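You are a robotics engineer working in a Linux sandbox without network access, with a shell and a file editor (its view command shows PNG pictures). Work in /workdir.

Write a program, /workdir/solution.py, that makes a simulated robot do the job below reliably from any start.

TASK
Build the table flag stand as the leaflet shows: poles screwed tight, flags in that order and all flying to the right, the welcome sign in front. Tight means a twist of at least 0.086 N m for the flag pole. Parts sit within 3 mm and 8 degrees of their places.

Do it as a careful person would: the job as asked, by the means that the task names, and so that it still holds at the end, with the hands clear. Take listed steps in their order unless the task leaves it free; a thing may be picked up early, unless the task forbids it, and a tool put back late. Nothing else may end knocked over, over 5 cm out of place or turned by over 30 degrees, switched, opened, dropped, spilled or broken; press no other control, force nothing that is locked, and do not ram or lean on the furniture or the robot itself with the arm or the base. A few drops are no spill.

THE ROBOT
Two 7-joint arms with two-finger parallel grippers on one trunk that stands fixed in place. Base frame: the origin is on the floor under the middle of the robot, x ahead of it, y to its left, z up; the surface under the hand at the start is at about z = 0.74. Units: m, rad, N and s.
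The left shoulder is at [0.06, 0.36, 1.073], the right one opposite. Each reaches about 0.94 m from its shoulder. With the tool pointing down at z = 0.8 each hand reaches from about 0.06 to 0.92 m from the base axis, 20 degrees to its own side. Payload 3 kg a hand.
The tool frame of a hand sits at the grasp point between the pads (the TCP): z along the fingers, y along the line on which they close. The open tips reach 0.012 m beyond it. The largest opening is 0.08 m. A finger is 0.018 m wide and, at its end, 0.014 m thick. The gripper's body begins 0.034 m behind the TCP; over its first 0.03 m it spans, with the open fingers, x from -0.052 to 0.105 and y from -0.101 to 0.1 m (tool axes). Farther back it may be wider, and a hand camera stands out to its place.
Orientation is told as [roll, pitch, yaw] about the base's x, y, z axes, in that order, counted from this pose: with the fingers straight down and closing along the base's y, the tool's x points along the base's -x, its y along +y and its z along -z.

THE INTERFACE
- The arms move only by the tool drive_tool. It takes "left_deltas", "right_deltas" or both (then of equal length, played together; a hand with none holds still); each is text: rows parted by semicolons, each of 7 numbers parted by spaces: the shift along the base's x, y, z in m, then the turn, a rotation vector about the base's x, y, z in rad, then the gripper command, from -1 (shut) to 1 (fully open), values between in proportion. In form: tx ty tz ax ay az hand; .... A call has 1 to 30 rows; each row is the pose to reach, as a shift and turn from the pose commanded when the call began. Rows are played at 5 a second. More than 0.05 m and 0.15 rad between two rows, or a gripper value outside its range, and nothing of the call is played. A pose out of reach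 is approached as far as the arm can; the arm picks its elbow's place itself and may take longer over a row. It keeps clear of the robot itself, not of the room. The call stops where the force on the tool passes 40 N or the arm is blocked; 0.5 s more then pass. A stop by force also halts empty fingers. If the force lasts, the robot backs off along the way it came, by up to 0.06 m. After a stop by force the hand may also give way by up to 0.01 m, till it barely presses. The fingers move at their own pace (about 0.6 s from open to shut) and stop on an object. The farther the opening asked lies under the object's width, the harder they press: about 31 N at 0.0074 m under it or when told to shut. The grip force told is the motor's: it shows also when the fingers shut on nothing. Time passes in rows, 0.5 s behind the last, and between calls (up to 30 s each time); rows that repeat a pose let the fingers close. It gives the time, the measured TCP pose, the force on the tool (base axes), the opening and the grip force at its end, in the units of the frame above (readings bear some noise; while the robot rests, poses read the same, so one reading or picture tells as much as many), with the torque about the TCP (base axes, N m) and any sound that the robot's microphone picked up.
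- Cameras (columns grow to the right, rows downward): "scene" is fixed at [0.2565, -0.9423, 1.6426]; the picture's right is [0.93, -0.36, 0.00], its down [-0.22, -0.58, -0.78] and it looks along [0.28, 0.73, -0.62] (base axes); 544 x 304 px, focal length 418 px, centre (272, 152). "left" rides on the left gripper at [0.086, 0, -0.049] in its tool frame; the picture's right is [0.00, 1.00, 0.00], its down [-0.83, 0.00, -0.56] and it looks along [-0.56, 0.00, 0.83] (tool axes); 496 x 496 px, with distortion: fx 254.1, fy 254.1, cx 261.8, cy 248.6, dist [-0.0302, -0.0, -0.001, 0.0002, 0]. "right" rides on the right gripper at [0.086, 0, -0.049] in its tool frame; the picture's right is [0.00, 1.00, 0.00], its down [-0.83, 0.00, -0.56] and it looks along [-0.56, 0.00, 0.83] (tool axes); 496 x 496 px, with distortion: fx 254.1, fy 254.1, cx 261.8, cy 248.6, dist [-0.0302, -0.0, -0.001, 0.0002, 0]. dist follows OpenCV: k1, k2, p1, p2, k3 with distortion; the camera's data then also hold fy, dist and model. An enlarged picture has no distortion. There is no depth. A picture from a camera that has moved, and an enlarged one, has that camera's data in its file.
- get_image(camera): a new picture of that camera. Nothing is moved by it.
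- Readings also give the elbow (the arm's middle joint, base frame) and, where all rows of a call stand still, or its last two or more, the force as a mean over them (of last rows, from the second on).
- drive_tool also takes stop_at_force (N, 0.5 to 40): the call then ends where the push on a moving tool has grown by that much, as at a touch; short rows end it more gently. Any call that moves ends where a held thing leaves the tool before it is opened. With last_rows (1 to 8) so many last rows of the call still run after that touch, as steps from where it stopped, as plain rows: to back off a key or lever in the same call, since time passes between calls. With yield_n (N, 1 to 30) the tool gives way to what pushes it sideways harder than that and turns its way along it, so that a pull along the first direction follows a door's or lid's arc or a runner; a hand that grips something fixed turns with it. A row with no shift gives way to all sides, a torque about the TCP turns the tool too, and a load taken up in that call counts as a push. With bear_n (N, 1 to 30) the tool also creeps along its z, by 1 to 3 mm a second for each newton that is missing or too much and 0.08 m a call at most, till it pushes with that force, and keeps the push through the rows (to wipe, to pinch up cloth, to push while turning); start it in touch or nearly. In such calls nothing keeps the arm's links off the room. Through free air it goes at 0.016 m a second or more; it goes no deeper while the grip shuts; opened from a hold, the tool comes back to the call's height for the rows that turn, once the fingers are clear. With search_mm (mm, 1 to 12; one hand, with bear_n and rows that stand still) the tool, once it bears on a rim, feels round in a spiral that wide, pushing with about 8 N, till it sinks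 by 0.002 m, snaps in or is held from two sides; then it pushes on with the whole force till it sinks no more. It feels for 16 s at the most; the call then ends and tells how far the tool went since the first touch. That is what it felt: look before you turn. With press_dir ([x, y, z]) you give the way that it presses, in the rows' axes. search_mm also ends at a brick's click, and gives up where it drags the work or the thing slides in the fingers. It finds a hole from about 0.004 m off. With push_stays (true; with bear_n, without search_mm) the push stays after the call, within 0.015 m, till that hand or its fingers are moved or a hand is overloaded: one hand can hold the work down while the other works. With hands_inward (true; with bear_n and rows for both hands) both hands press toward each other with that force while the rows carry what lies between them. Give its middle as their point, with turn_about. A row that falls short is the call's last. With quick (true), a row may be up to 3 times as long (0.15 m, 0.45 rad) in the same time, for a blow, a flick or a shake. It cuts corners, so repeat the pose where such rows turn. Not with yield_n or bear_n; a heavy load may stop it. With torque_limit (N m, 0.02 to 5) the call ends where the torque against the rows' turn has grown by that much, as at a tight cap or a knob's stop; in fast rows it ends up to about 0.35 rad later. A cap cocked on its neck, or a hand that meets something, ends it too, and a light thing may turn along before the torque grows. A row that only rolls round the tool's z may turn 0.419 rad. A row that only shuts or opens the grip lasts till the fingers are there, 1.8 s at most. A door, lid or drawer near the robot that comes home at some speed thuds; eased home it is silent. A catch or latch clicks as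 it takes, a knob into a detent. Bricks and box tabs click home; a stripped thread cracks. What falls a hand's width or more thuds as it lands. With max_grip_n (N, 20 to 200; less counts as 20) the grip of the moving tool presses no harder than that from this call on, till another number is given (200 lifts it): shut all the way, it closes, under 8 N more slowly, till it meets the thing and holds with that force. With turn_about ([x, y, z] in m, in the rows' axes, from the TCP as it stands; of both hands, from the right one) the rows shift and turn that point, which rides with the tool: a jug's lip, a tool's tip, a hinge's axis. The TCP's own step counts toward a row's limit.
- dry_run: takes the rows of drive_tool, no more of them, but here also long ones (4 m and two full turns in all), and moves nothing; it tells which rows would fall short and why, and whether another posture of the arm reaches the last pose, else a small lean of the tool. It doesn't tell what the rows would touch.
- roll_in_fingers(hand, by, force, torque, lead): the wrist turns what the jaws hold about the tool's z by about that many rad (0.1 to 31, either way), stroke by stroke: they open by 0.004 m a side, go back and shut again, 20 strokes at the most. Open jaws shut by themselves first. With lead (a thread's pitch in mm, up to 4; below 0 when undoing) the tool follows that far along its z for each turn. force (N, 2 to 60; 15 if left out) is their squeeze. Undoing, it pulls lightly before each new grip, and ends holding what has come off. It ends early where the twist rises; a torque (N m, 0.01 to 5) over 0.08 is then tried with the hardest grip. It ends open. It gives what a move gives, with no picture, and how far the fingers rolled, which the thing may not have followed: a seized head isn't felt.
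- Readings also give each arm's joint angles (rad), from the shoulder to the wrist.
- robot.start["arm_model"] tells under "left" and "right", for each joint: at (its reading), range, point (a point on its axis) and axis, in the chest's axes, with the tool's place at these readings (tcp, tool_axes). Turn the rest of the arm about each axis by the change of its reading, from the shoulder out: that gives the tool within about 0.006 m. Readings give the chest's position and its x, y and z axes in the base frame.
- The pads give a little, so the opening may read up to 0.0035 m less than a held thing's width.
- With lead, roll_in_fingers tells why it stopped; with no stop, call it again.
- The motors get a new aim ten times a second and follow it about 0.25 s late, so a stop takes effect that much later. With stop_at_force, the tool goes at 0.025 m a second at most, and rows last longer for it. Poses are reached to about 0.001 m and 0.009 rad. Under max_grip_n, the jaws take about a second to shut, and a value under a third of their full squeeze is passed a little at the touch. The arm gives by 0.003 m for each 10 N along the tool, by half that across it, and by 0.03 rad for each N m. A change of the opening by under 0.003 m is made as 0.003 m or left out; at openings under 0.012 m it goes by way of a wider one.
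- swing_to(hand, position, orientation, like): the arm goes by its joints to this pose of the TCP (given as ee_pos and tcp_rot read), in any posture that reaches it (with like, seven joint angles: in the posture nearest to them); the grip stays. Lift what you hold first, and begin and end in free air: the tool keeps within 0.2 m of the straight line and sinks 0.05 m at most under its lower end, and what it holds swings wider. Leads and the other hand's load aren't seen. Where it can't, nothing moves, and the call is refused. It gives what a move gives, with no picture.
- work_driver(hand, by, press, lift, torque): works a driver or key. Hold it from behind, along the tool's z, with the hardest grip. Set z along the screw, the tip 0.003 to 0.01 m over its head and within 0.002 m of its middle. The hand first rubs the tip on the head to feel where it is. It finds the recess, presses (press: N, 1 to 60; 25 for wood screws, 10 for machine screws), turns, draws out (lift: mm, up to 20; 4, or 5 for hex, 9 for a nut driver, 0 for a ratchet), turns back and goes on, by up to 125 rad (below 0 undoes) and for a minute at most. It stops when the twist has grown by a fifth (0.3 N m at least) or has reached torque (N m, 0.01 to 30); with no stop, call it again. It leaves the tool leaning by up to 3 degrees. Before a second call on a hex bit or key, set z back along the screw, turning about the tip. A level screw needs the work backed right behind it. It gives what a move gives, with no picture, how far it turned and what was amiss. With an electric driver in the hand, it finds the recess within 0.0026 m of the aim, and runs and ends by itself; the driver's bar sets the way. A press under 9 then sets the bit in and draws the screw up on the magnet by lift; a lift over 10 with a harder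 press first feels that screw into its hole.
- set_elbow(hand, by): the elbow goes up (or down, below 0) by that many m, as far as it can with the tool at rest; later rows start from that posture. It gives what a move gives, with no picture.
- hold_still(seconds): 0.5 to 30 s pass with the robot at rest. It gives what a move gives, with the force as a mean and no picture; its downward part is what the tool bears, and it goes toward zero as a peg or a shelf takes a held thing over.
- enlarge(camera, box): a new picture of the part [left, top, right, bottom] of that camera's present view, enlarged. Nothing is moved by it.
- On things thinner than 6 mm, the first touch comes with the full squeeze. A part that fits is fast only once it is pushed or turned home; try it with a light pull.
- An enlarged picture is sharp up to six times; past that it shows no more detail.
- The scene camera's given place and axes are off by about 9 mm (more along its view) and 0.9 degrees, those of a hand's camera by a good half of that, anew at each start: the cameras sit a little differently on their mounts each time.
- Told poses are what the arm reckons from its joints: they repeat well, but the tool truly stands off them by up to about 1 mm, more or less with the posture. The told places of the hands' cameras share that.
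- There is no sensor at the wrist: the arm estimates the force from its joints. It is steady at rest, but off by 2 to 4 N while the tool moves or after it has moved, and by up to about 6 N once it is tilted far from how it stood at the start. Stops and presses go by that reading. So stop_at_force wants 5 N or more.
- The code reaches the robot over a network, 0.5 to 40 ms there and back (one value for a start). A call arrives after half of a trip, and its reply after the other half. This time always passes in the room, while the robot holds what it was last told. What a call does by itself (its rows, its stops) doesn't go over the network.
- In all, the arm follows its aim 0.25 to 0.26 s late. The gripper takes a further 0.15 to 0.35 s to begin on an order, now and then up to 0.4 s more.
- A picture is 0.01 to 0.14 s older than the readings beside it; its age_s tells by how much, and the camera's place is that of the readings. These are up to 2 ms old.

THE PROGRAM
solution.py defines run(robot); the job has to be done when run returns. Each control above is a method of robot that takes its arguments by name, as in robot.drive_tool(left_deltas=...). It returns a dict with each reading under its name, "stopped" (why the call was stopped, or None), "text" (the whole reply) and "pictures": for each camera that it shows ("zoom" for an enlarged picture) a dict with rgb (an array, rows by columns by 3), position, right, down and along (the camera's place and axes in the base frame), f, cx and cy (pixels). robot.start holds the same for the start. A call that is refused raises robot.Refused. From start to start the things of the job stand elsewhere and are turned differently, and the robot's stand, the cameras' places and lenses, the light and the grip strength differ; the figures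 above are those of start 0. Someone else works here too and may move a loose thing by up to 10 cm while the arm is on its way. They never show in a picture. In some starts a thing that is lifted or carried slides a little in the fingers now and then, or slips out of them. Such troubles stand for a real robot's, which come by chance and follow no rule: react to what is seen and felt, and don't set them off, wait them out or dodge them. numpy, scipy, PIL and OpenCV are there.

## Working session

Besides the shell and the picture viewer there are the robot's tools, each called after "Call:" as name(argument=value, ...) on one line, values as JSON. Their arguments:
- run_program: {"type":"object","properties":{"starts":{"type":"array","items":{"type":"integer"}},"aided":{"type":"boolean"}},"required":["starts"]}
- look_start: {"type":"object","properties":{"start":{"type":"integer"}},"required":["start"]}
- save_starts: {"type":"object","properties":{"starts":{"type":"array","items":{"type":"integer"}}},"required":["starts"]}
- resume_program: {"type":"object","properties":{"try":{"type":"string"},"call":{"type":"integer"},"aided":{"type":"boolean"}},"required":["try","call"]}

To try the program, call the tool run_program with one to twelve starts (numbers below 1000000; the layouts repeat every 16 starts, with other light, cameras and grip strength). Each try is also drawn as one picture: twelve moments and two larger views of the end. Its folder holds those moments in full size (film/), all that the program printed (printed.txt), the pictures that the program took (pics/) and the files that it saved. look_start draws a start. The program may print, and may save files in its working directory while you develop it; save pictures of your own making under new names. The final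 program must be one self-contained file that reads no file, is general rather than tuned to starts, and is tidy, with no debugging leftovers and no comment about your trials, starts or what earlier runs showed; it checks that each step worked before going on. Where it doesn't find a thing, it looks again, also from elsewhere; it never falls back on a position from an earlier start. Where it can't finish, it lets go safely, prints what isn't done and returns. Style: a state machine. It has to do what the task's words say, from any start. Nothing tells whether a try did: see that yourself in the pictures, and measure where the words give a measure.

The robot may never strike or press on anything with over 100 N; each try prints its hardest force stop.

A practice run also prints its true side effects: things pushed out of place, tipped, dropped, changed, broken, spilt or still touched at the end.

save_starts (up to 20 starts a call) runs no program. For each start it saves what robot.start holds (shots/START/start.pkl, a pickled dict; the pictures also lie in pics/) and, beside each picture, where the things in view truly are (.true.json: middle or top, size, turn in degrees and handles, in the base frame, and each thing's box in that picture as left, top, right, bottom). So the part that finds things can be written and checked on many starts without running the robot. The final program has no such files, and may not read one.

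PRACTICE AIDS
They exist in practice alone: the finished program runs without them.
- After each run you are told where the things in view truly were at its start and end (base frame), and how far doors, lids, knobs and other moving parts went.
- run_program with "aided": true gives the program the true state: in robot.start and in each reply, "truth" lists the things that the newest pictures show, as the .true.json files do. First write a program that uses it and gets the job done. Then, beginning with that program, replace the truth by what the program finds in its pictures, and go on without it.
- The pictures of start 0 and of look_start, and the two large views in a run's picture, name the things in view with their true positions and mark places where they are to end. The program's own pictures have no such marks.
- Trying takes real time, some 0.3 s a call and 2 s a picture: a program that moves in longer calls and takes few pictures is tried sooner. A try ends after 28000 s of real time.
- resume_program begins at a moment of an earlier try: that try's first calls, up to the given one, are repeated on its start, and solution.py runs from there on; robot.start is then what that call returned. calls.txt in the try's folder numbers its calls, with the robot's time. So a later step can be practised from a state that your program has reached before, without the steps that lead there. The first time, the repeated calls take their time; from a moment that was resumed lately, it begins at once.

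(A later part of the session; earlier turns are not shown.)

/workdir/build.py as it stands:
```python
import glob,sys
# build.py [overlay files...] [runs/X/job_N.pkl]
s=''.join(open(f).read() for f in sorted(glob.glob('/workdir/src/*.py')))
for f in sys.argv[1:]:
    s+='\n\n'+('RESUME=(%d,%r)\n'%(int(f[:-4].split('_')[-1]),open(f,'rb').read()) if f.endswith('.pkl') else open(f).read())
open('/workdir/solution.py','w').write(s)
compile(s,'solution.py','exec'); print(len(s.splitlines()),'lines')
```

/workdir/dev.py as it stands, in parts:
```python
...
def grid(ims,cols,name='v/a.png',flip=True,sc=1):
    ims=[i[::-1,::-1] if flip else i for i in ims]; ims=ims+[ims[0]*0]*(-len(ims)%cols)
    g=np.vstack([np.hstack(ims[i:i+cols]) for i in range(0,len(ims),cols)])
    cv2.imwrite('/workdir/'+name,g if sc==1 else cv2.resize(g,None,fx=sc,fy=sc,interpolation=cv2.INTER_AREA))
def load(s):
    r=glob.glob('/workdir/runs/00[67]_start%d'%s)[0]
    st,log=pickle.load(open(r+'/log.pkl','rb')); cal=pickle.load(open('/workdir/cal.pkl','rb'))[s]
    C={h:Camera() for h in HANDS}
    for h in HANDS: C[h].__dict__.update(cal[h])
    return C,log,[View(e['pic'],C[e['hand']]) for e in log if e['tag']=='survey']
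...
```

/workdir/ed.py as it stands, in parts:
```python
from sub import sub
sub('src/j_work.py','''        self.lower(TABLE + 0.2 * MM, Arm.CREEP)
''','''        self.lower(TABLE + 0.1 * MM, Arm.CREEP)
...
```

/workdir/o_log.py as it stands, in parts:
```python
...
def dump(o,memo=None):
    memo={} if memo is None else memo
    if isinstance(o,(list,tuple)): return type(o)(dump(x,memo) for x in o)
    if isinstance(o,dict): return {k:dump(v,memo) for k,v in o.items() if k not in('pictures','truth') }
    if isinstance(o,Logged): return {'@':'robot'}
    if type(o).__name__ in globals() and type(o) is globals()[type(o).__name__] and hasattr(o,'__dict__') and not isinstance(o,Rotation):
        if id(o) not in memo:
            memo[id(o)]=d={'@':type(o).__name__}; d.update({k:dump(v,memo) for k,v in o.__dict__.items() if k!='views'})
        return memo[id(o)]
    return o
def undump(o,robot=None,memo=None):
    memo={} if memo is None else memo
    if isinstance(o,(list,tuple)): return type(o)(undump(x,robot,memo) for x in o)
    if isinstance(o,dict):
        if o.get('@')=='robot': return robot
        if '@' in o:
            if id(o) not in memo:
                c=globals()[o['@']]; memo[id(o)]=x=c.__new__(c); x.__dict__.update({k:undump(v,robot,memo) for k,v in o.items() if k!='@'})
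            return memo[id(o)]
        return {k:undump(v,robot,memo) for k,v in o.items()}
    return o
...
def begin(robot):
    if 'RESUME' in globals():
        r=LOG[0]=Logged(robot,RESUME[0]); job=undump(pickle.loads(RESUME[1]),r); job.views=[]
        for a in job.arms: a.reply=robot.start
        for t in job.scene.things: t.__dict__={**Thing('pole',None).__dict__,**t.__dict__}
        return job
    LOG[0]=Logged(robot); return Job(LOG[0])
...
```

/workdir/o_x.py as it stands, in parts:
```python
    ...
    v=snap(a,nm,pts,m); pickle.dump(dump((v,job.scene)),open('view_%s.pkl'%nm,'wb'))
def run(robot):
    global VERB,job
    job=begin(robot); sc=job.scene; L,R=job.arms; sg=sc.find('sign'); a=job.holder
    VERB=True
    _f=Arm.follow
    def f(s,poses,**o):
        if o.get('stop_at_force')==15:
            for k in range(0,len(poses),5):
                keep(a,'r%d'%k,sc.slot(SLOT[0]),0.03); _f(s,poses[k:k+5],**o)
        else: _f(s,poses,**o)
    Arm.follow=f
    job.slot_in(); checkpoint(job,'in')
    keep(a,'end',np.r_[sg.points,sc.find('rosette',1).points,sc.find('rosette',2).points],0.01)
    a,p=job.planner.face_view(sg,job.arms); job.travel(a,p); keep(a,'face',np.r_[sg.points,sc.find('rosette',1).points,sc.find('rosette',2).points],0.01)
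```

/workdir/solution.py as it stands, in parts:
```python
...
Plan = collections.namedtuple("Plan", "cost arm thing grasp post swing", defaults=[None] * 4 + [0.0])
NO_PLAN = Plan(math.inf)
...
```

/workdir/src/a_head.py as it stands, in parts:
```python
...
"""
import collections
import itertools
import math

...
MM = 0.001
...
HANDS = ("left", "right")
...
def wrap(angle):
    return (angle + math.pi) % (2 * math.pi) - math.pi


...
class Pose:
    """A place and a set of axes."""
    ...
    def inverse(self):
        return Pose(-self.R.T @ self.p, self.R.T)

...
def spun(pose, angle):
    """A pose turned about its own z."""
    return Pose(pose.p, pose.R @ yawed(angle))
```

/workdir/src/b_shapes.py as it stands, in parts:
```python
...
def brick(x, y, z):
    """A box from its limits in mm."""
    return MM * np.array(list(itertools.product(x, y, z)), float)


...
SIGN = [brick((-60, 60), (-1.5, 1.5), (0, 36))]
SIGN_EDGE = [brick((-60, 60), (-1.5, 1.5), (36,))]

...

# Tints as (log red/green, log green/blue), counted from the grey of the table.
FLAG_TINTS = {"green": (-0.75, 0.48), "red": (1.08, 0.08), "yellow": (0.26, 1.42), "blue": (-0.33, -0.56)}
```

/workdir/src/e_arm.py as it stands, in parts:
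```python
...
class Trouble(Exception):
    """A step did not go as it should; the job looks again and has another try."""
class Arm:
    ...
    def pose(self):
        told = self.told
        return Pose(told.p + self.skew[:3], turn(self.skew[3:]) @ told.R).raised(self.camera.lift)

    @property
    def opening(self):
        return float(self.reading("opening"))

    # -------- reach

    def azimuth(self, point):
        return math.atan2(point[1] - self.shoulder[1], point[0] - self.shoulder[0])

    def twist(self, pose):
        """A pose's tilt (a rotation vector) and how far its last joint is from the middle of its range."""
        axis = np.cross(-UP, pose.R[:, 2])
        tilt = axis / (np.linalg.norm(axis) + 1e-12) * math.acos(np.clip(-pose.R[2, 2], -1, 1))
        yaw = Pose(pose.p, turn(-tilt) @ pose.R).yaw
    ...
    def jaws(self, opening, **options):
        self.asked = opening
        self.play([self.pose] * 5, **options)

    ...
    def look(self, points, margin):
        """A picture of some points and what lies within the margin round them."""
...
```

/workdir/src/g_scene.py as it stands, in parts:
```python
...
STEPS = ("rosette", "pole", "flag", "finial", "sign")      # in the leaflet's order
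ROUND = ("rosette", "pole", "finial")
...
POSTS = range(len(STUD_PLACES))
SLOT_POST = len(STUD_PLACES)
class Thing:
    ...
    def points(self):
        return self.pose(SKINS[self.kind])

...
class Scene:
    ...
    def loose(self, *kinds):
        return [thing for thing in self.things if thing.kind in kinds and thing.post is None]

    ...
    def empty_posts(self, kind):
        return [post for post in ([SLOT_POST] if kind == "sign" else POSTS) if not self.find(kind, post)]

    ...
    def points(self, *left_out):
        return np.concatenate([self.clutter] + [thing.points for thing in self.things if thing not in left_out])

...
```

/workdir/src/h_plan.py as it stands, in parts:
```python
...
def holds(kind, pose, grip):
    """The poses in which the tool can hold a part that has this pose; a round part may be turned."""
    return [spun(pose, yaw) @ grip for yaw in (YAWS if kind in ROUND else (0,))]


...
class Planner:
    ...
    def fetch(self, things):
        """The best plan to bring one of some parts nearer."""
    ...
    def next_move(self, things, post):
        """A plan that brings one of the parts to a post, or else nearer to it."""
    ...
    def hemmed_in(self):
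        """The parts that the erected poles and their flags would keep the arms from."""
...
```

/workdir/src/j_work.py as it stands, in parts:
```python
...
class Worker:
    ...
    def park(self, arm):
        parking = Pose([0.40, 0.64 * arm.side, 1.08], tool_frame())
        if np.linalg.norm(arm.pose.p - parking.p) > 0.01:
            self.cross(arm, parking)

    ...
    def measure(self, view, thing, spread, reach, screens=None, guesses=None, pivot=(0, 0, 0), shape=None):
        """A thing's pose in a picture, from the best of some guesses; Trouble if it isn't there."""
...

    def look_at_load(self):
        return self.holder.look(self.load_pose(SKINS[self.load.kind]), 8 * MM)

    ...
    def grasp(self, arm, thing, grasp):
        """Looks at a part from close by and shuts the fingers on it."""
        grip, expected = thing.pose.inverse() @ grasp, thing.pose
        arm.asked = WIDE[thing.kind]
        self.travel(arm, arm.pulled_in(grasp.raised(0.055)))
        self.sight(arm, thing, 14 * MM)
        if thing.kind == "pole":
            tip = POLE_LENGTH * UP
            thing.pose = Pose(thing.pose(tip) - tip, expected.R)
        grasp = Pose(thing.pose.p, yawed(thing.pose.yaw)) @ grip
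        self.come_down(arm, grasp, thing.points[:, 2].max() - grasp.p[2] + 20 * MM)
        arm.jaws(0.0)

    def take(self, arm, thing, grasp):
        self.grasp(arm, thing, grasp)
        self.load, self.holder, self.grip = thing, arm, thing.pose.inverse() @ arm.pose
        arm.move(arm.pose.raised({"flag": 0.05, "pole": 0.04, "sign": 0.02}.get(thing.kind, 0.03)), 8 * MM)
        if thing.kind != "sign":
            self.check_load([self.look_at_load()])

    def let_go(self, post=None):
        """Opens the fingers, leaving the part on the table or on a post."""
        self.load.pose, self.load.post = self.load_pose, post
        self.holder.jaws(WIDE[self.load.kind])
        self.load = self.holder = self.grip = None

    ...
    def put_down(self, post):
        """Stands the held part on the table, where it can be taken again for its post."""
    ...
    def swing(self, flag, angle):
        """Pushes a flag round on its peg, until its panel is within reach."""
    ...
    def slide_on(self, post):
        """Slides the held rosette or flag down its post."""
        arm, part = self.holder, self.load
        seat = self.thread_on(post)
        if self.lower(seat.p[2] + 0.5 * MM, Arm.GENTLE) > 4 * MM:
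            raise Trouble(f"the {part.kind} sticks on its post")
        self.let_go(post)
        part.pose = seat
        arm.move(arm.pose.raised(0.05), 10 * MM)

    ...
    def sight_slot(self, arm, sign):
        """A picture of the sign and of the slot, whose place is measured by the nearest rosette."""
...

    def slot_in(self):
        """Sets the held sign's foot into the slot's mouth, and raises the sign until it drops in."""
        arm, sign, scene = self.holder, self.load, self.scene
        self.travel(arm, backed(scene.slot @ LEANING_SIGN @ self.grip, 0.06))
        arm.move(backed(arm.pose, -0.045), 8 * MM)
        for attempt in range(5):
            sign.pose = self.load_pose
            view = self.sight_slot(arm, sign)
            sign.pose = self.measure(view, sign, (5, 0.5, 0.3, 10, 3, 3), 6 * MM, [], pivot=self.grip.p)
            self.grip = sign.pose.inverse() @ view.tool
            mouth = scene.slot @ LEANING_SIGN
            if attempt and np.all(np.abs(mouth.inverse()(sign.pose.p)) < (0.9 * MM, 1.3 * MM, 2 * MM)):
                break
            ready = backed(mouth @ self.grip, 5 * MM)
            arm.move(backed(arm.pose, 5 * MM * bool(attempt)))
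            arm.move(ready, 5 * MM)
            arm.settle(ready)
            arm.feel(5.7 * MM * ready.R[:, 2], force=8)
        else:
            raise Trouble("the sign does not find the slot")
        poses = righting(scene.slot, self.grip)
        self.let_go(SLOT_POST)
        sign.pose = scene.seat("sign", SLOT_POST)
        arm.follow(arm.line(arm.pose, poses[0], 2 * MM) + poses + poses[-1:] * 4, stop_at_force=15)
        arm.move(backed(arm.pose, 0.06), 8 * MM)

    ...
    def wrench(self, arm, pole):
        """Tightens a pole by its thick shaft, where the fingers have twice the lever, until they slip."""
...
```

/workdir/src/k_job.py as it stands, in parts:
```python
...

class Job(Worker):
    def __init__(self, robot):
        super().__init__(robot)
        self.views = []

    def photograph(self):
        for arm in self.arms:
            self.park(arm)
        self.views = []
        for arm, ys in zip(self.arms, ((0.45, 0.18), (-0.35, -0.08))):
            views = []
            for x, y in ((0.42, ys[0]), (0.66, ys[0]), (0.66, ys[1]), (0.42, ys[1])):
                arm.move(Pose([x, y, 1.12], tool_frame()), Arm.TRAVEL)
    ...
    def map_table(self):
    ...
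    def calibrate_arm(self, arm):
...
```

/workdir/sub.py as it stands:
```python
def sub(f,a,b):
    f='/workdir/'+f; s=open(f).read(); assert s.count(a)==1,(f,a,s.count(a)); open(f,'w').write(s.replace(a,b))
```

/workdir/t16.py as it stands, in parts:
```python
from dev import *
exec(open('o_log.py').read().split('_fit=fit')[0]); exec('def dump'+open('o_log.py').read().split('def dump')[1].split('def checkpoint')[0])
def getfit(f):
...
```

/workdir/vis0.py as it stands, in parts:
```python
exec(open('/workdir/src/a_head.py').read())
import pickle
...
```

View /workdir/v/a.png

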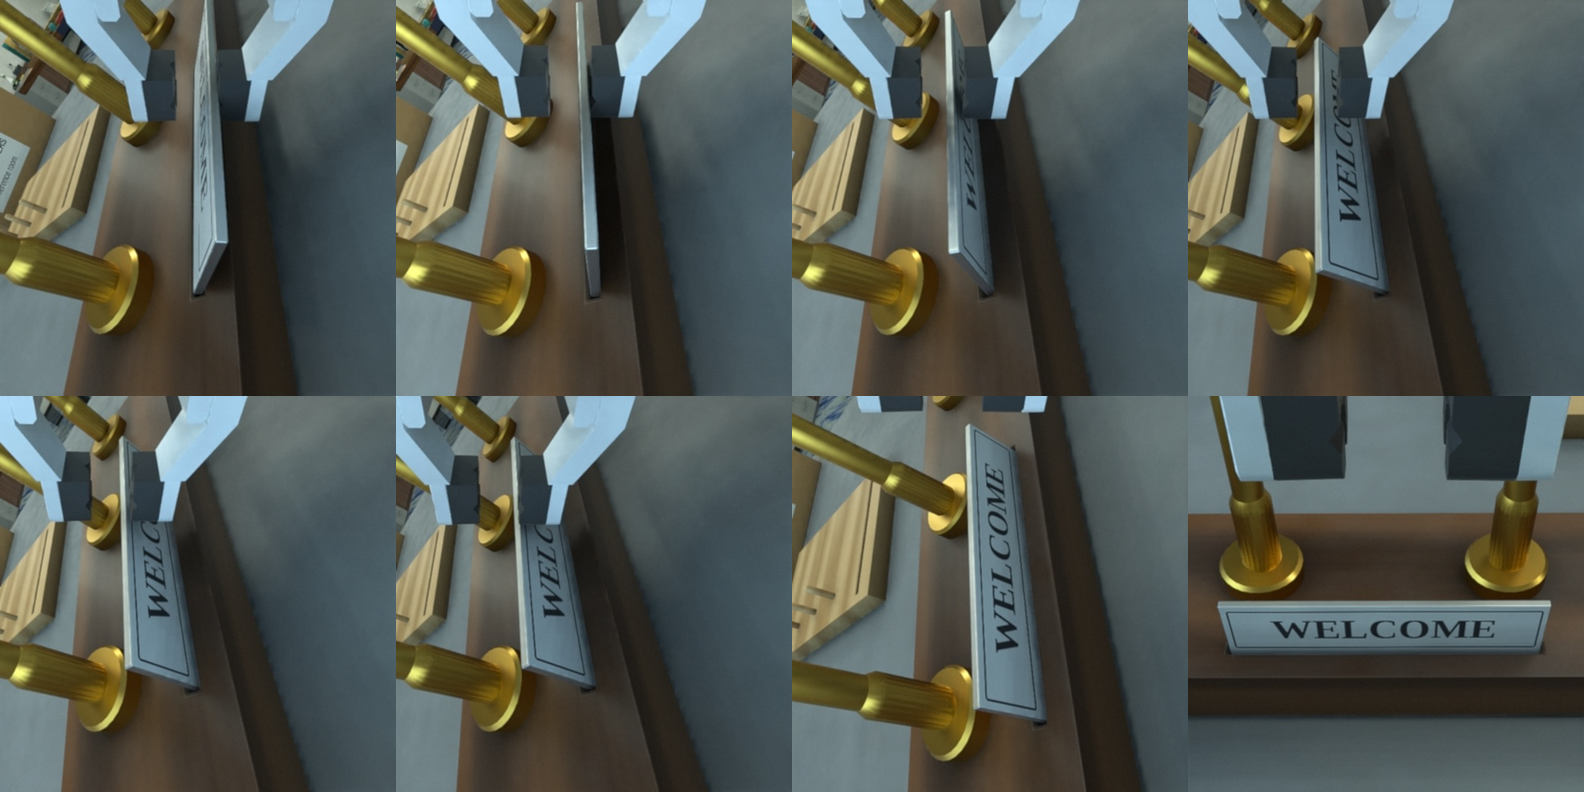

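View /workdir/runs/033_start4/film.png

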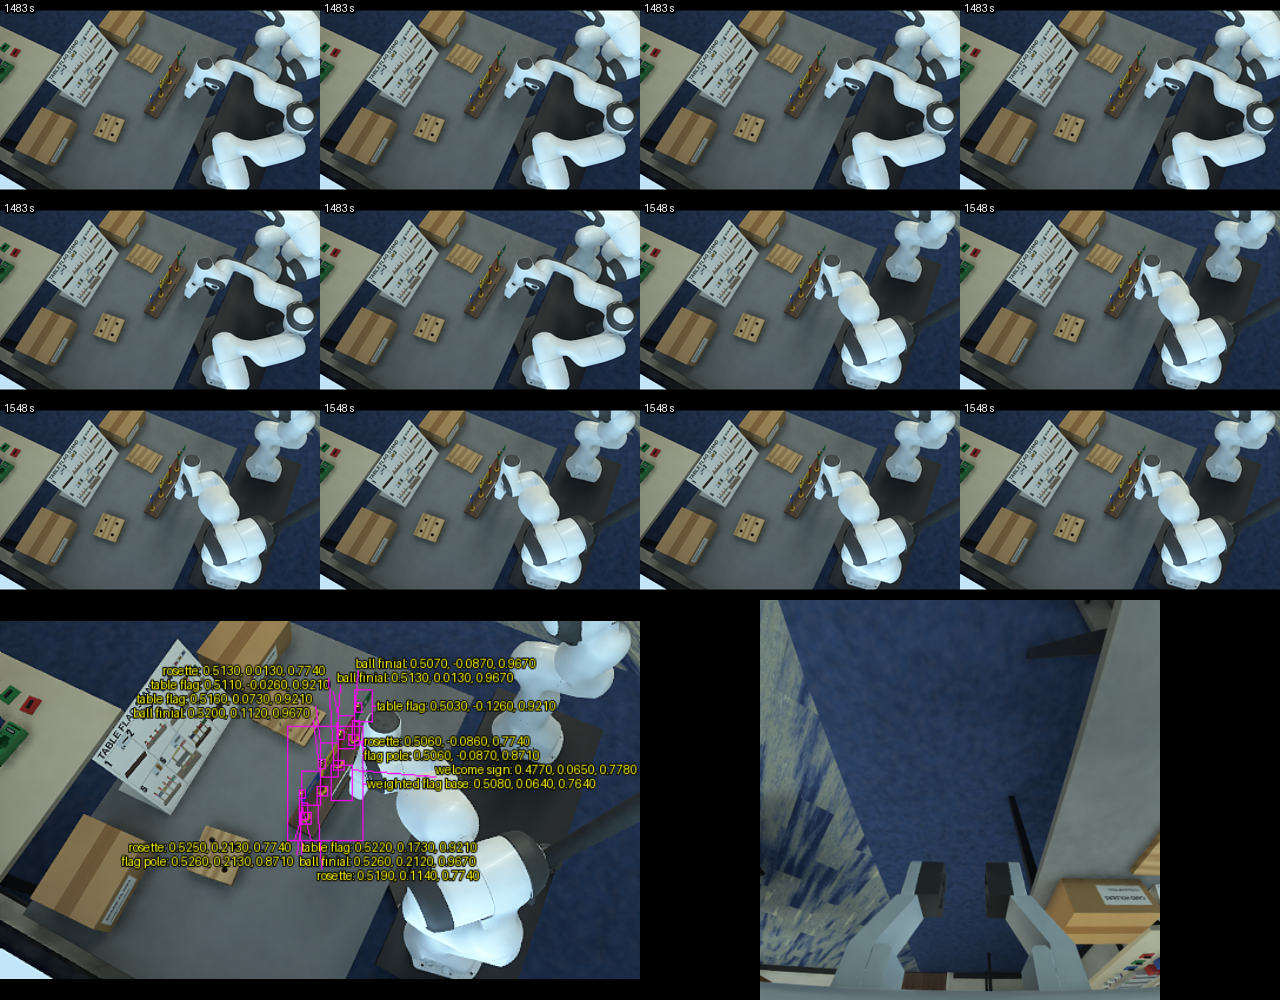

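```bash
cd /workdir && cat > t22.py <<'E'
from dev import *
ims=[]
for s in (0,1,2,3,4,5,6,8,9,10,12,13,14,15):
    C,log,views=load(s)
    for e in log:
        if e['tag']=='leaflet': ims.append(e['pic']['rgb'][...,::-1].copy())
print(len(ims),ims[0].shape)
grid(ims,5,sc=0.66)
E
python t22.py
```

```text
14 (496, 496, 3)
```

View /workdir/v/a.png

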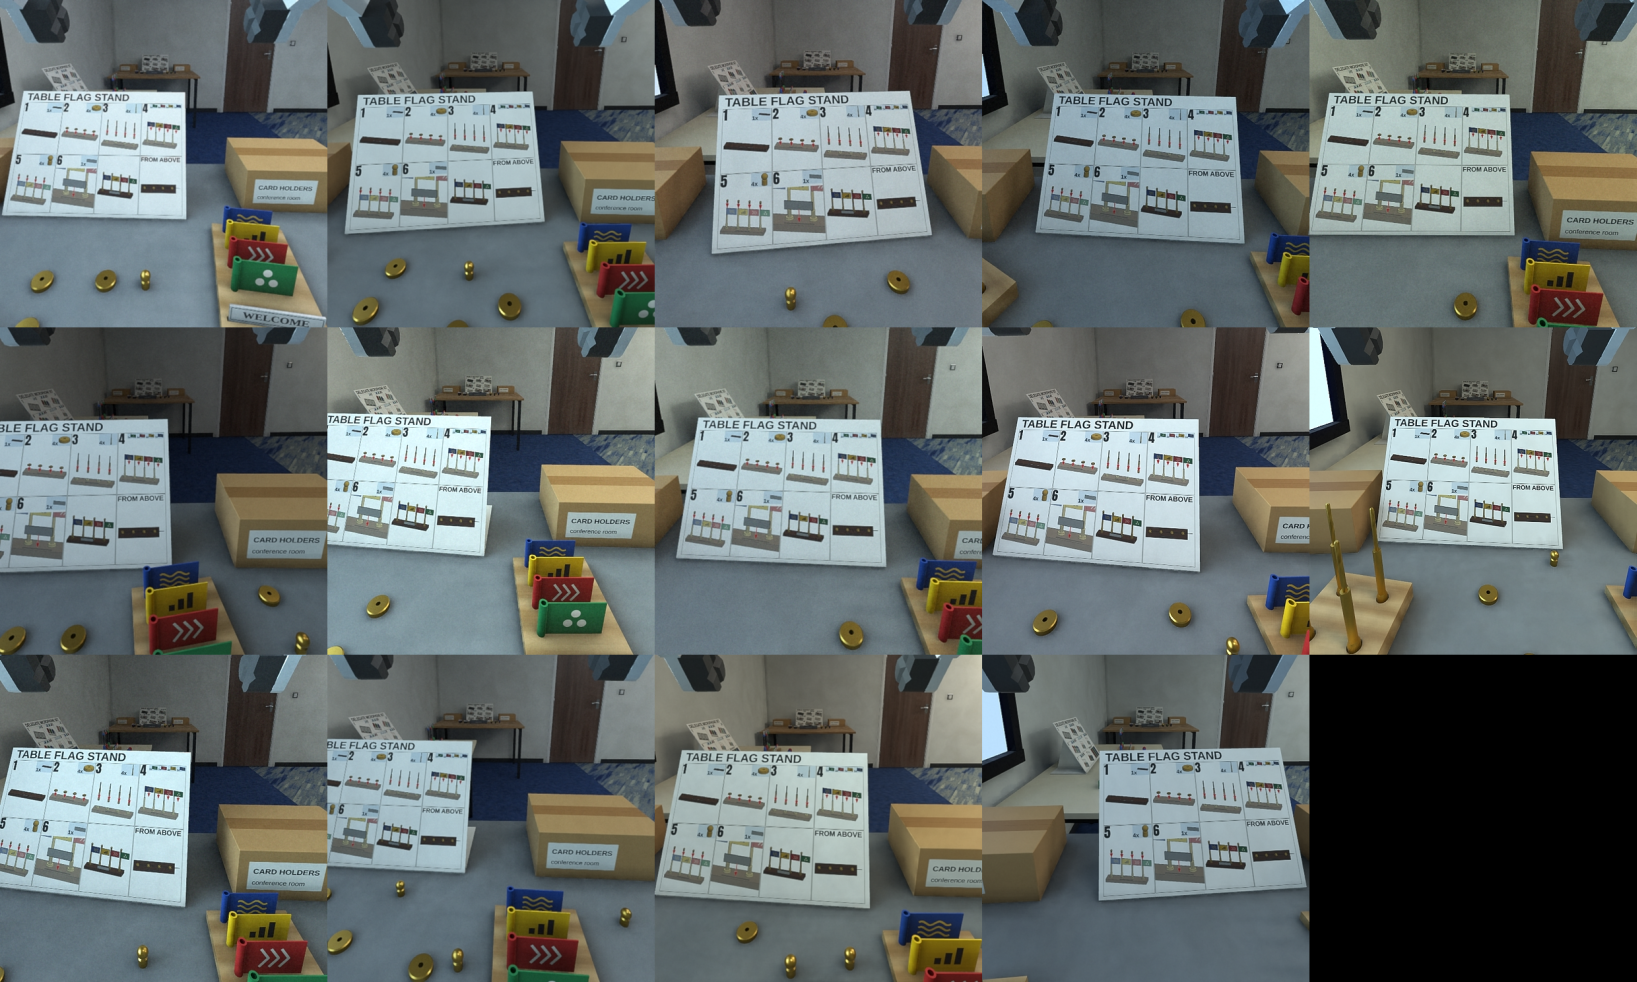

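```bash
cd /workdir && grep -h -A0 "roll_" runs/019_start4/printed.txt | cut -c1-420 | head -4; cat t14.py | head -20; python - <<'E'
from sub import sub
sub('src/a_head.py','import collections\n','import collections\nimport enum\n')
sub('src/b_shapes.py','''# Tints as''','''# As the leaflet shows them, from left to right.
FLAG_ORDER = ("blue", "yellow", "red", "green")

# Tints as''')
sub('src/j_work.py','''        self.grasp(arm, thing, grasp)
        self.load, self.holder, self.grip = thing, arm, thing.pose.inverse() @ arm.pose
''','''        self.grasp(arm, thing, grasp)
        self.load, self.holder, self.grip = thing, arm, thing.pose.inverse() @ arm.pose
        self.grip = self.grip @ Pose([0, self.grip.inverse().p[1], 0])      # the pads centre the part
''')
sub('src/j_work.py','''        arm.jaws(0.0)

    def take''','''        arm.jaws(0.0)
        if not arm.holds():
            raise Trouble(f"the fingers missed the {thing.kind}")

    def take''')
sub('src/e_arm.py','''    # -------- reach
''','''    def holds(self):
        return self.asked == 0 and self.opening > 0.45 * MM

    # -------- reach
''')
sub('src/j_work.py','''    def look_at_load(self):''','''    def check_seat(self, arm, part):
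        """Measures a mounted part from where the hand is.  Returns how far it is too high, and turned."""
        seat = self.scene.seat(part.kind, part.post)
        if part.kind == "sign":
            view, shape, screens = self.sight_slot(arm, part), SIGN_IN_SLOT, []
            part.pose, spread = self.scene.seat(part.kind, part.post), (1, 0.3, 4, 20, 20, 3)
        else:
            view, shape, screens = arm.look(part.points, 8 * MM), part.shape, None
            spread = (0.4, 0.4, 3, 0, 0, 80 * (part.kind == "flag"))
        guesses = [spun(part.pose, angle) for angle in ((0, -0.15, 0.15) if part.kind == "flag" else (0,))]
        part.pose = self.measure(view, part, spread, 6 * MM, screens, guesses, shape=shape)
        return part.pose.p[2] - seat.p[2], 0.0 if part.kind in ROUND else wrap(part.pose.yaw - seat.yaw)

    def look_at_load(self):''')
sub('src/b_shapes.py','''SIGN_EDGE =''','''SIGN_IN_SLOT = [brick((-60, 60), (-1.5, 1.5), (10, 36))]
SIGN_EDGE =''')
s=open('src/k_job.py').read()
s=s.replace('''class Job(Worker):
    def __init__(self, robot):
        super().__init__(robot)
        self.views = []
''','''class State(enum.Enum):
    SURVEY = "survey"
    CALIBRATE = "calibrate"
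    CHOOSE = "choose"
    SWING = "swing_flag"
    TAKE = "take_part"
    PUT_DOWN = "put_part_down"
    FIT = "fit_part"
    TIGHTEN = "tighten"
    CHECK = "check"
    INSPECT = "inspect"
    RECOVER = "recover"
    FINISH = "finish"
    END = None


class Job(Worker):
    """The state machine.  Each state's method does its step and returns the next state."""

    def __init__(self, robot):
        super().__init__(robot)
        self.views = []
        self.plan = NO_PLAN
        self.post = None        # the post that is being worked on
        self.calibrated = False
        self.state = State.SURVEY

    def run(self):
        while self.state is not State.END:
            self.state = self.step()

    def step(self):
        try:
            return getattr(self, self.state.value)()
        except (Trouble, self.robot.Refused) as trouble:
            print(f"{self.state.name}: {trouble}")
            return State.RECOVER

    def survey(self):
        self.photograph()
        self.map_table()
        return State.CHOOSE if self.calibrated else State.CALIBRATE

    def calibrate(self):
        for arm in self.arms:
            self.calibrate_arm(arm)
        self.calibrated = True
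        self.map_table()
        return State.CHOOSE

    def choose(self):
        scene, planner = self.scene, self.planner
        kind = next((kind for kind in STEPS if scene.empty_posts(kind)), None)
        if kind is None:
            return State.INSPECT
        if kind == "pole" and len(scene.empty_posts(kind)) == len(POSTS):
            self.plan, self.post = planner.fetch(planner.hemmed_in()), SLOT_POST
            if self.plan.cost < math.inf:
                return State.TAKE
        self.post = scene.empty_posts(kind)[-1]
        things = [thing for thing in scene.loose(kind) if kind != "flag" or thing.colour == FLAG_ORDER[self.post]]
        if not things:
            raise Trouble(f"a {kind} is missing")
        self.plan = planner.next_move(things, self.post)
        return State.SWING if self.plan.swing else State.TAKE

    def swing_flag(self):
        self.swing(self.plan.thing, self.plan.swing)
        return State.CHOOSE

    def take_part(self):
        self.take(self.plan.arm, self.plan.thing, self.plan.grasp)
        return State.PUT_DOWN if self.plan.post is None else State.FIT

    def put_part_down(self):
        self.put_down(self.post)
        return State.CHOOSE

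    def fit_part(self):
        kind = self.load.kind
        {"rosette": self.slide_on, "pole": self.screw_on, "flag": self.slide_on, "finial": self.press_on,
         "sign": self.slot_in}[kind](self.post)
        return State.TIGHTEN if kind == "pole" else State.CHECK

    def tighten(self):
        self.wrench(self.plan.arm, self.plan.thing)
        self.plan.thing.done = True
        return State.CHOOSE

    def check(self):
        part = self.plan.thing
        high, turned = self.check_seat(self.plan.arm, part)
        print("check", part.kind, part.post, round(high / MM, 1), round(math.degrees(turned), 1))
        if abs(high) > 2.5 * MM or abs(turned) > 0.09:
            raise Trouble(f"the {part.kind} does not sit as it should")
        part.done = True
        return State.CHOOSE

    def inspect(self):
        return State.FINISH

    def recover(self):
        return State.END

    def finish(self):
        for arm in self.arms:
            self.park(arm)
        return State.END
''')
s+='''

def run(robot):
    Job(robot).run()
'''
open('src/k_job.py','w').write(s)
sub('src/j_work.py','''    def slot_in(self):''','''    def slot_in(self, post):''')
sub('src/j_work.py','''        self.let_go(SLOT_POST)
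        sign.pose = scene.seat("sign", SLOT_POST)''','''        self.let_go(post)
        sign.pose = scene.seat("sign", post)''')
sub('o_log.py','''    if isinstance(o,Logged): return {'@':'robot'}''','''    if isinstance(o,Logged): return {'@':'robot'}
    if isinstance(o,State): return {'@':'State','v':o.name}
    if isinstance(o,Plan): return {'@':'Plan','v':[dump(x,memo) for x in o]}''')
sub('o_log.py','''    if isinstance(o,(list,tuple)): return type(o)(dump(x,memo) for x in o)''','''    if type(o) in(list,tuple): return type(o)(dump(x,memo) for x in o)''')
sub('o_log.py','''        if o.get('@')=='robot': return robot''','''        if o.get('@')=='robot': return robot
        if o.get('@')=='State': return State[o['v']]
        if o.get('@')=='Plan': return Plan(*undump(o['v'],robot,memo))''')
E
cat > o_r.py <<'E'
STOP=True
def truth(job,tag):
    o=job.robot.get_image(camera='scene'); T=list(o.get('truth') or [])
    for h in HANDS: T+=job.robot.get_image(camera=h).get('truth') or []
    seen=set()
    for t in T:
        k=(t['name'],tuple(t['centre']))
        if k not in seen: seen.add(k); print('   T',t['name'],t['centre'],t.get('yaw'),t.get('tilt'))
    for t in job.scene.things:
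        if t.kind!='stud': print('   B',t.kind,t.colour or '',t.post,np.round(t.points.mean(0),3).tolist(),round(math.degrees(t.pose.yaw)))
_step=Job.step; SUM=[]
def step(s):
    st=s.state
    if st in(State.CHOOSE,State.RECOVER,State.INSPECT,State.FIT,State.TIGHTEN): pickle.dump(dump(s),open('job_%03d.pkl'%s.robot.n,'wb'))
    p=s.plan; t0=time.process_time()
    print('== %d %s'%(s.robot.n,st.name),*((p.thing.colour or p.thing.kind,s.post,p.arm.name,'%.1f'%p.cost) if p.thing and st in(State.TAKE,State.SWING) else ()))
    try: nx=getattr(s,st.value)()
    except (Trouble,s.robot.Refused) as e:
        where=[f.name for f in traceback.extract_tb(e.__traceback__)][2:]
        print('!! %d %s: %s'%(s.robot.n,st.name,e),where); SUM.append('%d %s %s: %s %s'%(s.robot.n,st.name,p.thing and p.thing.kind,e,where[-3:])); print('   text:',s.robot.last['text'][-400:].replace('\n',' | '))
        s.state=st; pickle.dump(dump(s),open('job_%03d.pkl'%s.robot.n,'wb'))
        if STOP: truth(s,'trouble'); return State.END
        return s.troubled(e)
    return nx
Job.step=step
def run(robot):
    job=begin(robot)
    try: job.run()
    finally:
        print('\n'*1+'.'*1500); print('SUM',job.robot.n,sum(t.done for t in job.scene.things),SUM)
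E
python build.py o_log.py o_r.py
```

```text
  #164 roll_ l n1 {'by': 31, 'force': 30, 'torque': 0.1, 'lead': 1.0} p[506.4, -87.6, 948.7] F[0.7, -0.5, -0.8] T[-0.09, 0.14, 0.08] op12.5 g0  {'fingers rolled': 18.85, 'strokes': 7}
--
  #165 roll_ l n1 {'by': 31, 'force': 30, 'torque': 0.1, 'lead': 1.0} p[506.6, -87.3, 947.5] F[0.8, -2.0, 0.2] T[0.12, 0.08, -0.03] op12.5 g0 the twist at the wrist rose to the torque asked for {'fingers rolled': 6.615, 'strokes': 5}
--
from t10 import *
r=R0(); r.start={}; L,R=arms=[Arm(r,h) for h in HANDS]
for s in (0,3,15):
    sc=scene_of(s); P=Planner(sc,arms)
    for k in('rosette','pole','flag','finial'):
        for i,t in enumerate(sc.loose(k)): t.post=i; t.pose=sc.seat(k,i)
    sg=sc.find('sign'); print(s,sg.pose.p,[[P.delivery(a,'sign',g,4,sg)[0] for g in fitting_grips('sign')] for a in arms])
    if s==0:
        for pitch in (-15,-25,-35,-45):
            for al in (0.02,0.04,0.052):
                g=grip_for('sign',0,math.radians(-pitch),al); print(pitch,al,why(R,column(R,sg.pose@grip_for('sign',math.pi,math.radians(pitch),al))[:3],0.018,sc,[sg]))
    else:
        p=P.fetch([sg]); g=sg.pose.inverse()@p.grasp; q=P.put_down(p.arm,sg,g,4); sg.pose=q; print(q.p,q.yaw)
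        for a in arms:
            for g in fitting_grips('sign'): print(why(a,column(a,q@g),0.018,sc,[sg]))
        print([(P.grasp(a,sg,g,sc.points(sg))[0],P.delivery(a,'sign',g,4)[0]) for a in arms for g in fitting_grips('sign')],P.direct([sg],4).cost)
1803 lines
```

```bash
cd /workdir && df -h . | tail -1; du -sh runs; python - <<'E'
from sub import sub
sub('src/j_work.py','''        self.grasp(arm, thing, grasp)
        self.load, self.holder, self.grip = thing, arm, thing.pose.inverse() @ arm.pose
        self.grip = self.grip @ Pose([0, self.grip.inverse().p[1], 0])      # the pads centre the part
''','''        self.grip = self.grasp(arm, thing, grasp)
        self.load, self.holder = thing, arm
''')
sub('src/j_work.py','''            raise Trouble(f"the fingers missed the {thing.kind}")
''','''            raise Trouble(f"the fingers missed the {thing.kind}")
        return grip @ Pose(grasp.inverse()(arm.pose.p) * (1, 0, 1))     # the pads centre the part
''')
sub('src/j_work.py','''shuts the fingers on it."""''','''shuts the fingers on it.  Returns the grip."""''')
E
python build.py o_log.py o_r.py
```

```text
/dev/vda        252G  2.4G   79G   3% /
955M	runs
1803 lines
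```

Call:
run_program(starts=[0,1,2,3,5,6,7,8,10,11,12,14], aided=true)

```text
start 0: the program ran to its end; ended at 216 s after 105 calls; force stops 0; side effects: none; picture: runs/034_start0/film.png
truly, at the start (base frame, m): weighted flag base middle [0.588, 0.048, 0.764], turned -87.0 degrees; rosette middle [0.802, 0.139, 0.744], turned 99.0 degrees; table flag middle [0.893, -0.121, 0.784], turned -98.0 degrees; ball finial middle [0.62, -0.326, 0.755], turned 144.0 degrees; rosette middle [0.727, 0.231, 0.744], turned -109.0 degrees; table flag middle [0.853, -0.116, 0.784], turned -98.0 degrees; ball finial middle [0.691, 0.068, 0.755], turned 54.0 degrees; rosette middle [0.801, 0.243, 0.744], turned -117.0 degrees; table flag middle [0.814, -0.111, 0.784], turned -98.0 degrees; ball finial middle [0.795, 0.073, 0.755], turned -69.0 degrees; rosette middle [0.778, -0.284, 0.744], turned 23.0 degrees; table flag middle [0.774, -0.105, 0.784], turned -98.0 degrees; ball finial middle [0.704, -0.292, 0.755], turned 58.0 degrees; welcome sign middle [0.729, -0.104, 0.764], turned -98.0 degrees; flag pole middle [0.651, 0.403, 0.839], turned 76.0 degrees; flag pole middle [0.719, 0.386, 0.839], turned 76.0 degrees
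truly, at the end (base frame, m): weighted flag base middle [0.588, 0.048, 0.764], turned -87.0 degrees; rosette middle [0.628, 0.019, 0.774], turned 147.0 degrees; table flag middle [0.893, -0.121, 0.784], turned -98.0 degrees; ball finial middle [0.62, -0.326, 0.755], turned 144.0 degrees; table flag middle [0.853, -0.116, 0.784], turned -98.0 degrees; ball finial middle [0.691, 0.068, 0.755], turned 54.0 degrees; rosette middle [0.801, 0.243, 0.744], turned -117.0 degrees; table flag middle [0.814, -0.111, 0.784], turned -98.0 degrees; ball finial middle [0.795, 0.073, 0.755], turned -69.0 degrees; rosette middle [0.605, -0.1, 0.774], turned 26.0 degrees; table flag middle [0.774, -0.105, 0.784], turned -98.0 degrees; ball finial middle [0.704, -0.292, 0.755], turned 58.0 degrees; welcome sign middle [0.729, -0.104, 0.764], turned -98.0 degrees; flag holder middle [0.811, -0.116, 0.761], turned -98.0 degrees; pole holder middle [0.676, 0.361, 0.755], turned -104.0 degrees
ck  None [0.675, 0.359, 0.757] -15
   B rack  None [0.808, -0.114, 0.748] -99
   B pole  None [0.632, 0.335, 0.819] 0
   B pole  None [0.65, 0.403, 0.819] 0
   B pole  None [0.7, 0.317, 0.819] 0
   B pole  None [0.718, 0.385, 0.819] 0
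   B flag green None [0.77, -0.105, 0.788] -99
   B flag red None [0.81, -0.112, 0.788] -99
   B flag yellow None [0.847, -0.117, 0.788] -99
   B flag blue None [0.89, -0.122, 0.788] -99
   B sign  None [0.724, -0.103, 0.769] -99
   B rosette  None [0.798, 0.243, 0.746] 0
   B rosette  None [0.726, 0.23, 0.746] 0
   B rosette  None [0.63, 0.022, 0.812] 4
   B rosette  3 [0.605, -0.1, 0.776] 4
   B finial  None [0.618, -0.325, 0.757] 0
   B finial  None [0.793, 0.072, 0.757] 0
   B finial  None [0.69, 0.07, 0.757] 0
   B finial  None [0.703, -0.293, 0.757] 0

............................................................................................................................................................................................................................................................................................................................................................................................................................................................................................................................................................................................................................................................................................................................................................................................................................................................................................................................................................................................................................................................................................................................................................................................................................................................................................................................................................................................................................................................................................................................................................
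SUM 105 1 ["102 FIT rosette: the left arm did not arrive (stopped in row 4 (left hand): the held thing left the tool; the commanded pose is now the measured one) ['thread_on', 'line_up', 'follow']"]

start 1: the program ran to its end; ended at 265 s after 137 calls; force stops 0; side effects: none; picture: runs/034_start1/film.png
truly, at the start (base frame, m): weighted flag base middle [0.615, 0.15, 0.764], turned -90.0 degrees; rosette middle [0.753, 0.022, 0.744], turned 142.0 degrees; table flag middle [0.842, -0.154, 0.784], turned -89.0 degrees; ball finial middle [0.802, 0.086, 0.755], turned 179.0 degrees; rosette middle [0.815, 0.216, 0.744], turned -113.0 degrees; table flag middle [0.802, -0.155, 0.784], turned -89.0 degrees; ball finial middle [0.547, -0.095, 0.755], turned -16.0 degrees; rosette middle [0.747, 0.233, 0.744], turned 34.0 degrees; table flag middle [0.762, -0.155, 0.784], turned -89.0 degrees; ball finial middle [0.498, 0.045, 0.755], turned -53.0 degrees; rosette middle [0.715, 0.095, 0.744], turned -42.0 degrees; table flag middle [0.722, -0.155, 0.784], turned -89.0 degrees; ball finial middle [0.5, -0.074, 0.755], turned -2.0 degrees; welcome sign middle [0.677, -0.161, 0.764], turned -89.0 degrees; flag pole middle [0.74, 0.482, 0.839], turned 89.0 degrees; flag pole middle [0.81, 0.48, 0.839], turned 89.0 degrees
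truly, at the end (base frame, m): weighted flag base middle [0.615, 0.15, 0.764], turned -90.0 degrees; rosette middle [0.623, 0.001, 0.774], turned -128.0 degrees; table flag middle [0.842, -0.154, 0.784], turned -89.0 degrees; ball finial middle [0.802, 0.086, 0.755], turned 179.0 degrees; rosette middle [0.623, 0.2, 0.774], turned -128.0 degrees; table flag middle [0.802, -0.155, 0.784], turned -89.0 degrees; ball finial middle [0.547, -0.095, 0.755], turned -16.0 degrees; rosette middle [0.747, 0.235, 0.744], turned 40.0 degrees; table flag middle [0.762, -0.155, 0.784], turned -89.0 degrees; ball finial middle [0.498, 0.045, 0.755], turned -53.0 degrees; rosette middle [0.623, 0.1, 0.774], turned 94.0 degrees; table flag middle [0.722, -0.155, 0.784], turned -89.0 degrees; ball finial middle [0.5, -0.074, 0.755], turned -2.0 degrees; welcome sign middle [0.677, -0.161, 0.764], turned -89.0 degrees; pole holder middle [0.774, 0.446, 0.755], turned -91.0 degrees; leaflet middle [1.005, 0.149, 0.873], turned -85.0 degrees
   B block  None [0.775, 0.447, 0.757] -2
   B rack  None [0.76, -0.16, 0.748] -90
   B pole  None [0.739, 0.414, 0.819] 0
   B pole  None [0.741, 0.484, 0.819] 0
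   B pole  None [0.809, 0.411, 0.819] 0
   B pole  None [0.811, 0.481, 0.819] 0
   B flag green None [0.72, -0.157, 0.788] -90
   B flag red None [0.76, -0.155, 0.788] -90
   B flag yellow None [0.8, -0.155, 0.788] -90
   B flag blue None [0.842, -0.155, 0.788] -90
   B sign  None [0.675, -0.163, 0.769] -90
   B rosette  2 [0.623, 0.101, 0.775] 135
   B rosette  3 [0.624, 0.001, 0.775] 90
   B rosette  None [0.747, 0.233, 0.746] 0
   B rosette  1 [0.624, 0.2, 0.776] -15
   B finial  None [0.498, 0.045, 0.757] 0
   B finial  None [0.5, -0.075, 0.757] 0
   B finial  None [0.548, -0.095, 0.757] 0
   B finial  None [0.803, 0.085, 0.757] 0

............................................................................................................................................................................................................................................................................................................................................................................................................................................................................................................................................................................................................................................................................................................................................................................................................................................................................................................................................................................................................................................................................................................................................................................................................................................................................................................................................................................................................................................................................................................................................................
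SUM 137 3 ["134 TAKE rosette: the left arm did not arrive (stopped in row 5 (left hand): the held thing left the tool; the commanded pose is now the measured one) ['take', 'move', 'follow']"]

start 2: the program ran to its end; ended at 4 s after 4 calls; force stops 1, the hardest at 40 N; side effects: none; picture: runs/034_start2/film.png
truly, at the start (base frame, m): weighted flag base middle [0.565, 0.05, 0.764], turned -90.0 degrees; rosette middle [0.789, -0.08, 0.744], turned 72.0 degrees; table flag middle [0.676, -0.258, 0.784], turned -94.0 degrees; ball finial middle [0.648, -0.007, 0.755], turned 20.0 degrees; rosette middle [0.44, 0.037, 0.744], turned -108.0 degrees; table flag middle [0.636, -0.255, 0.784], turned -94.0 degrees; ball finial middle [0.756, 0.088, 0.755], turned 100.0 degrees; rosette middle [0.721, 0.026, 0.744], turned -145.0 degrees; table flag middle [0.596, -0.253, 0.784], turned -94.0 degrees; ball finial middle [0.444, -0.08, 0.755], turned 151.0 degrees; rosette middle [0.647, 0.135, 0.744], turned 76.0 degrees; table flag middle [0.557, -0.25, 0.784], turned -94.0 degrees; ball finial middle [0.745, -0.381, 0.755], turned -72.0 degrees; welcome sign middle [0.511, -0.252, 0.764], turned -94.0 degrees; flag pole middle [0.576, 0.372, 0.839], turned 95.0 degrees; flag pole middle [0.646, 0.378, 0.839], turned 95.0 degrees
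truly, at the end (base frame, m): weighted flag base middle [0.565, 0.05, 0.764], turned -90.0 degrees; rosette middle [0.789, -0.08, 0.744], turned 72.0 degrees; table flag middle [0.676, -0.258, 0.784], turned -94.0 degrees; ball finial middle [0.648, -0.007, 0.755], turned 20.0 degrees; rosette middle [0.44, 0.037, 0.744], turned -108.0 degrees; table flag middle [0.636, -0.255, 0.784], turned -94.0 degrees; ball finial middle [0.756, 0.088, 0.755], turned 100.0 degrees; rosette middle [0.721, 0.026, 0.744], turned -145.0 degrees; table flag middle [0.596, -0.253, 0.784], turned -94.0 degrees; ball finial middle [0.444, -0.08, 0.755], turned 151.0 degrees; rosette middle [0.647, 0.135, 0.744], turned 76.0 degrees; table flag middle [0.557, -0.25, 0.784], turned -94.0 degrees; ball finial middle [0.745, -0.381, 0.755], turned -72.0 degrees; welcome sign middle [0.511, -0.252, 0.764], turned -94.0 degrees; flag pole middle [0.576, 0.372, 0.839], turned 95.0 degrees; flag pole middle [0.646, 0.378, 0.839], turned 95.0 degrees
e measured one
   T weighted flag base [0.565, 0.05, 0.764] -90.0 0
   T rosette [0.789, -0.08, 0.744] 72.0 0
   T table flag [0.676, -0.258, 0.784] -94.0 0
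   T ball finial [0.648, -0.007, 0.755] 20.0 0
   T rosette [0.44, 0.037, 0.744] -108.0 0
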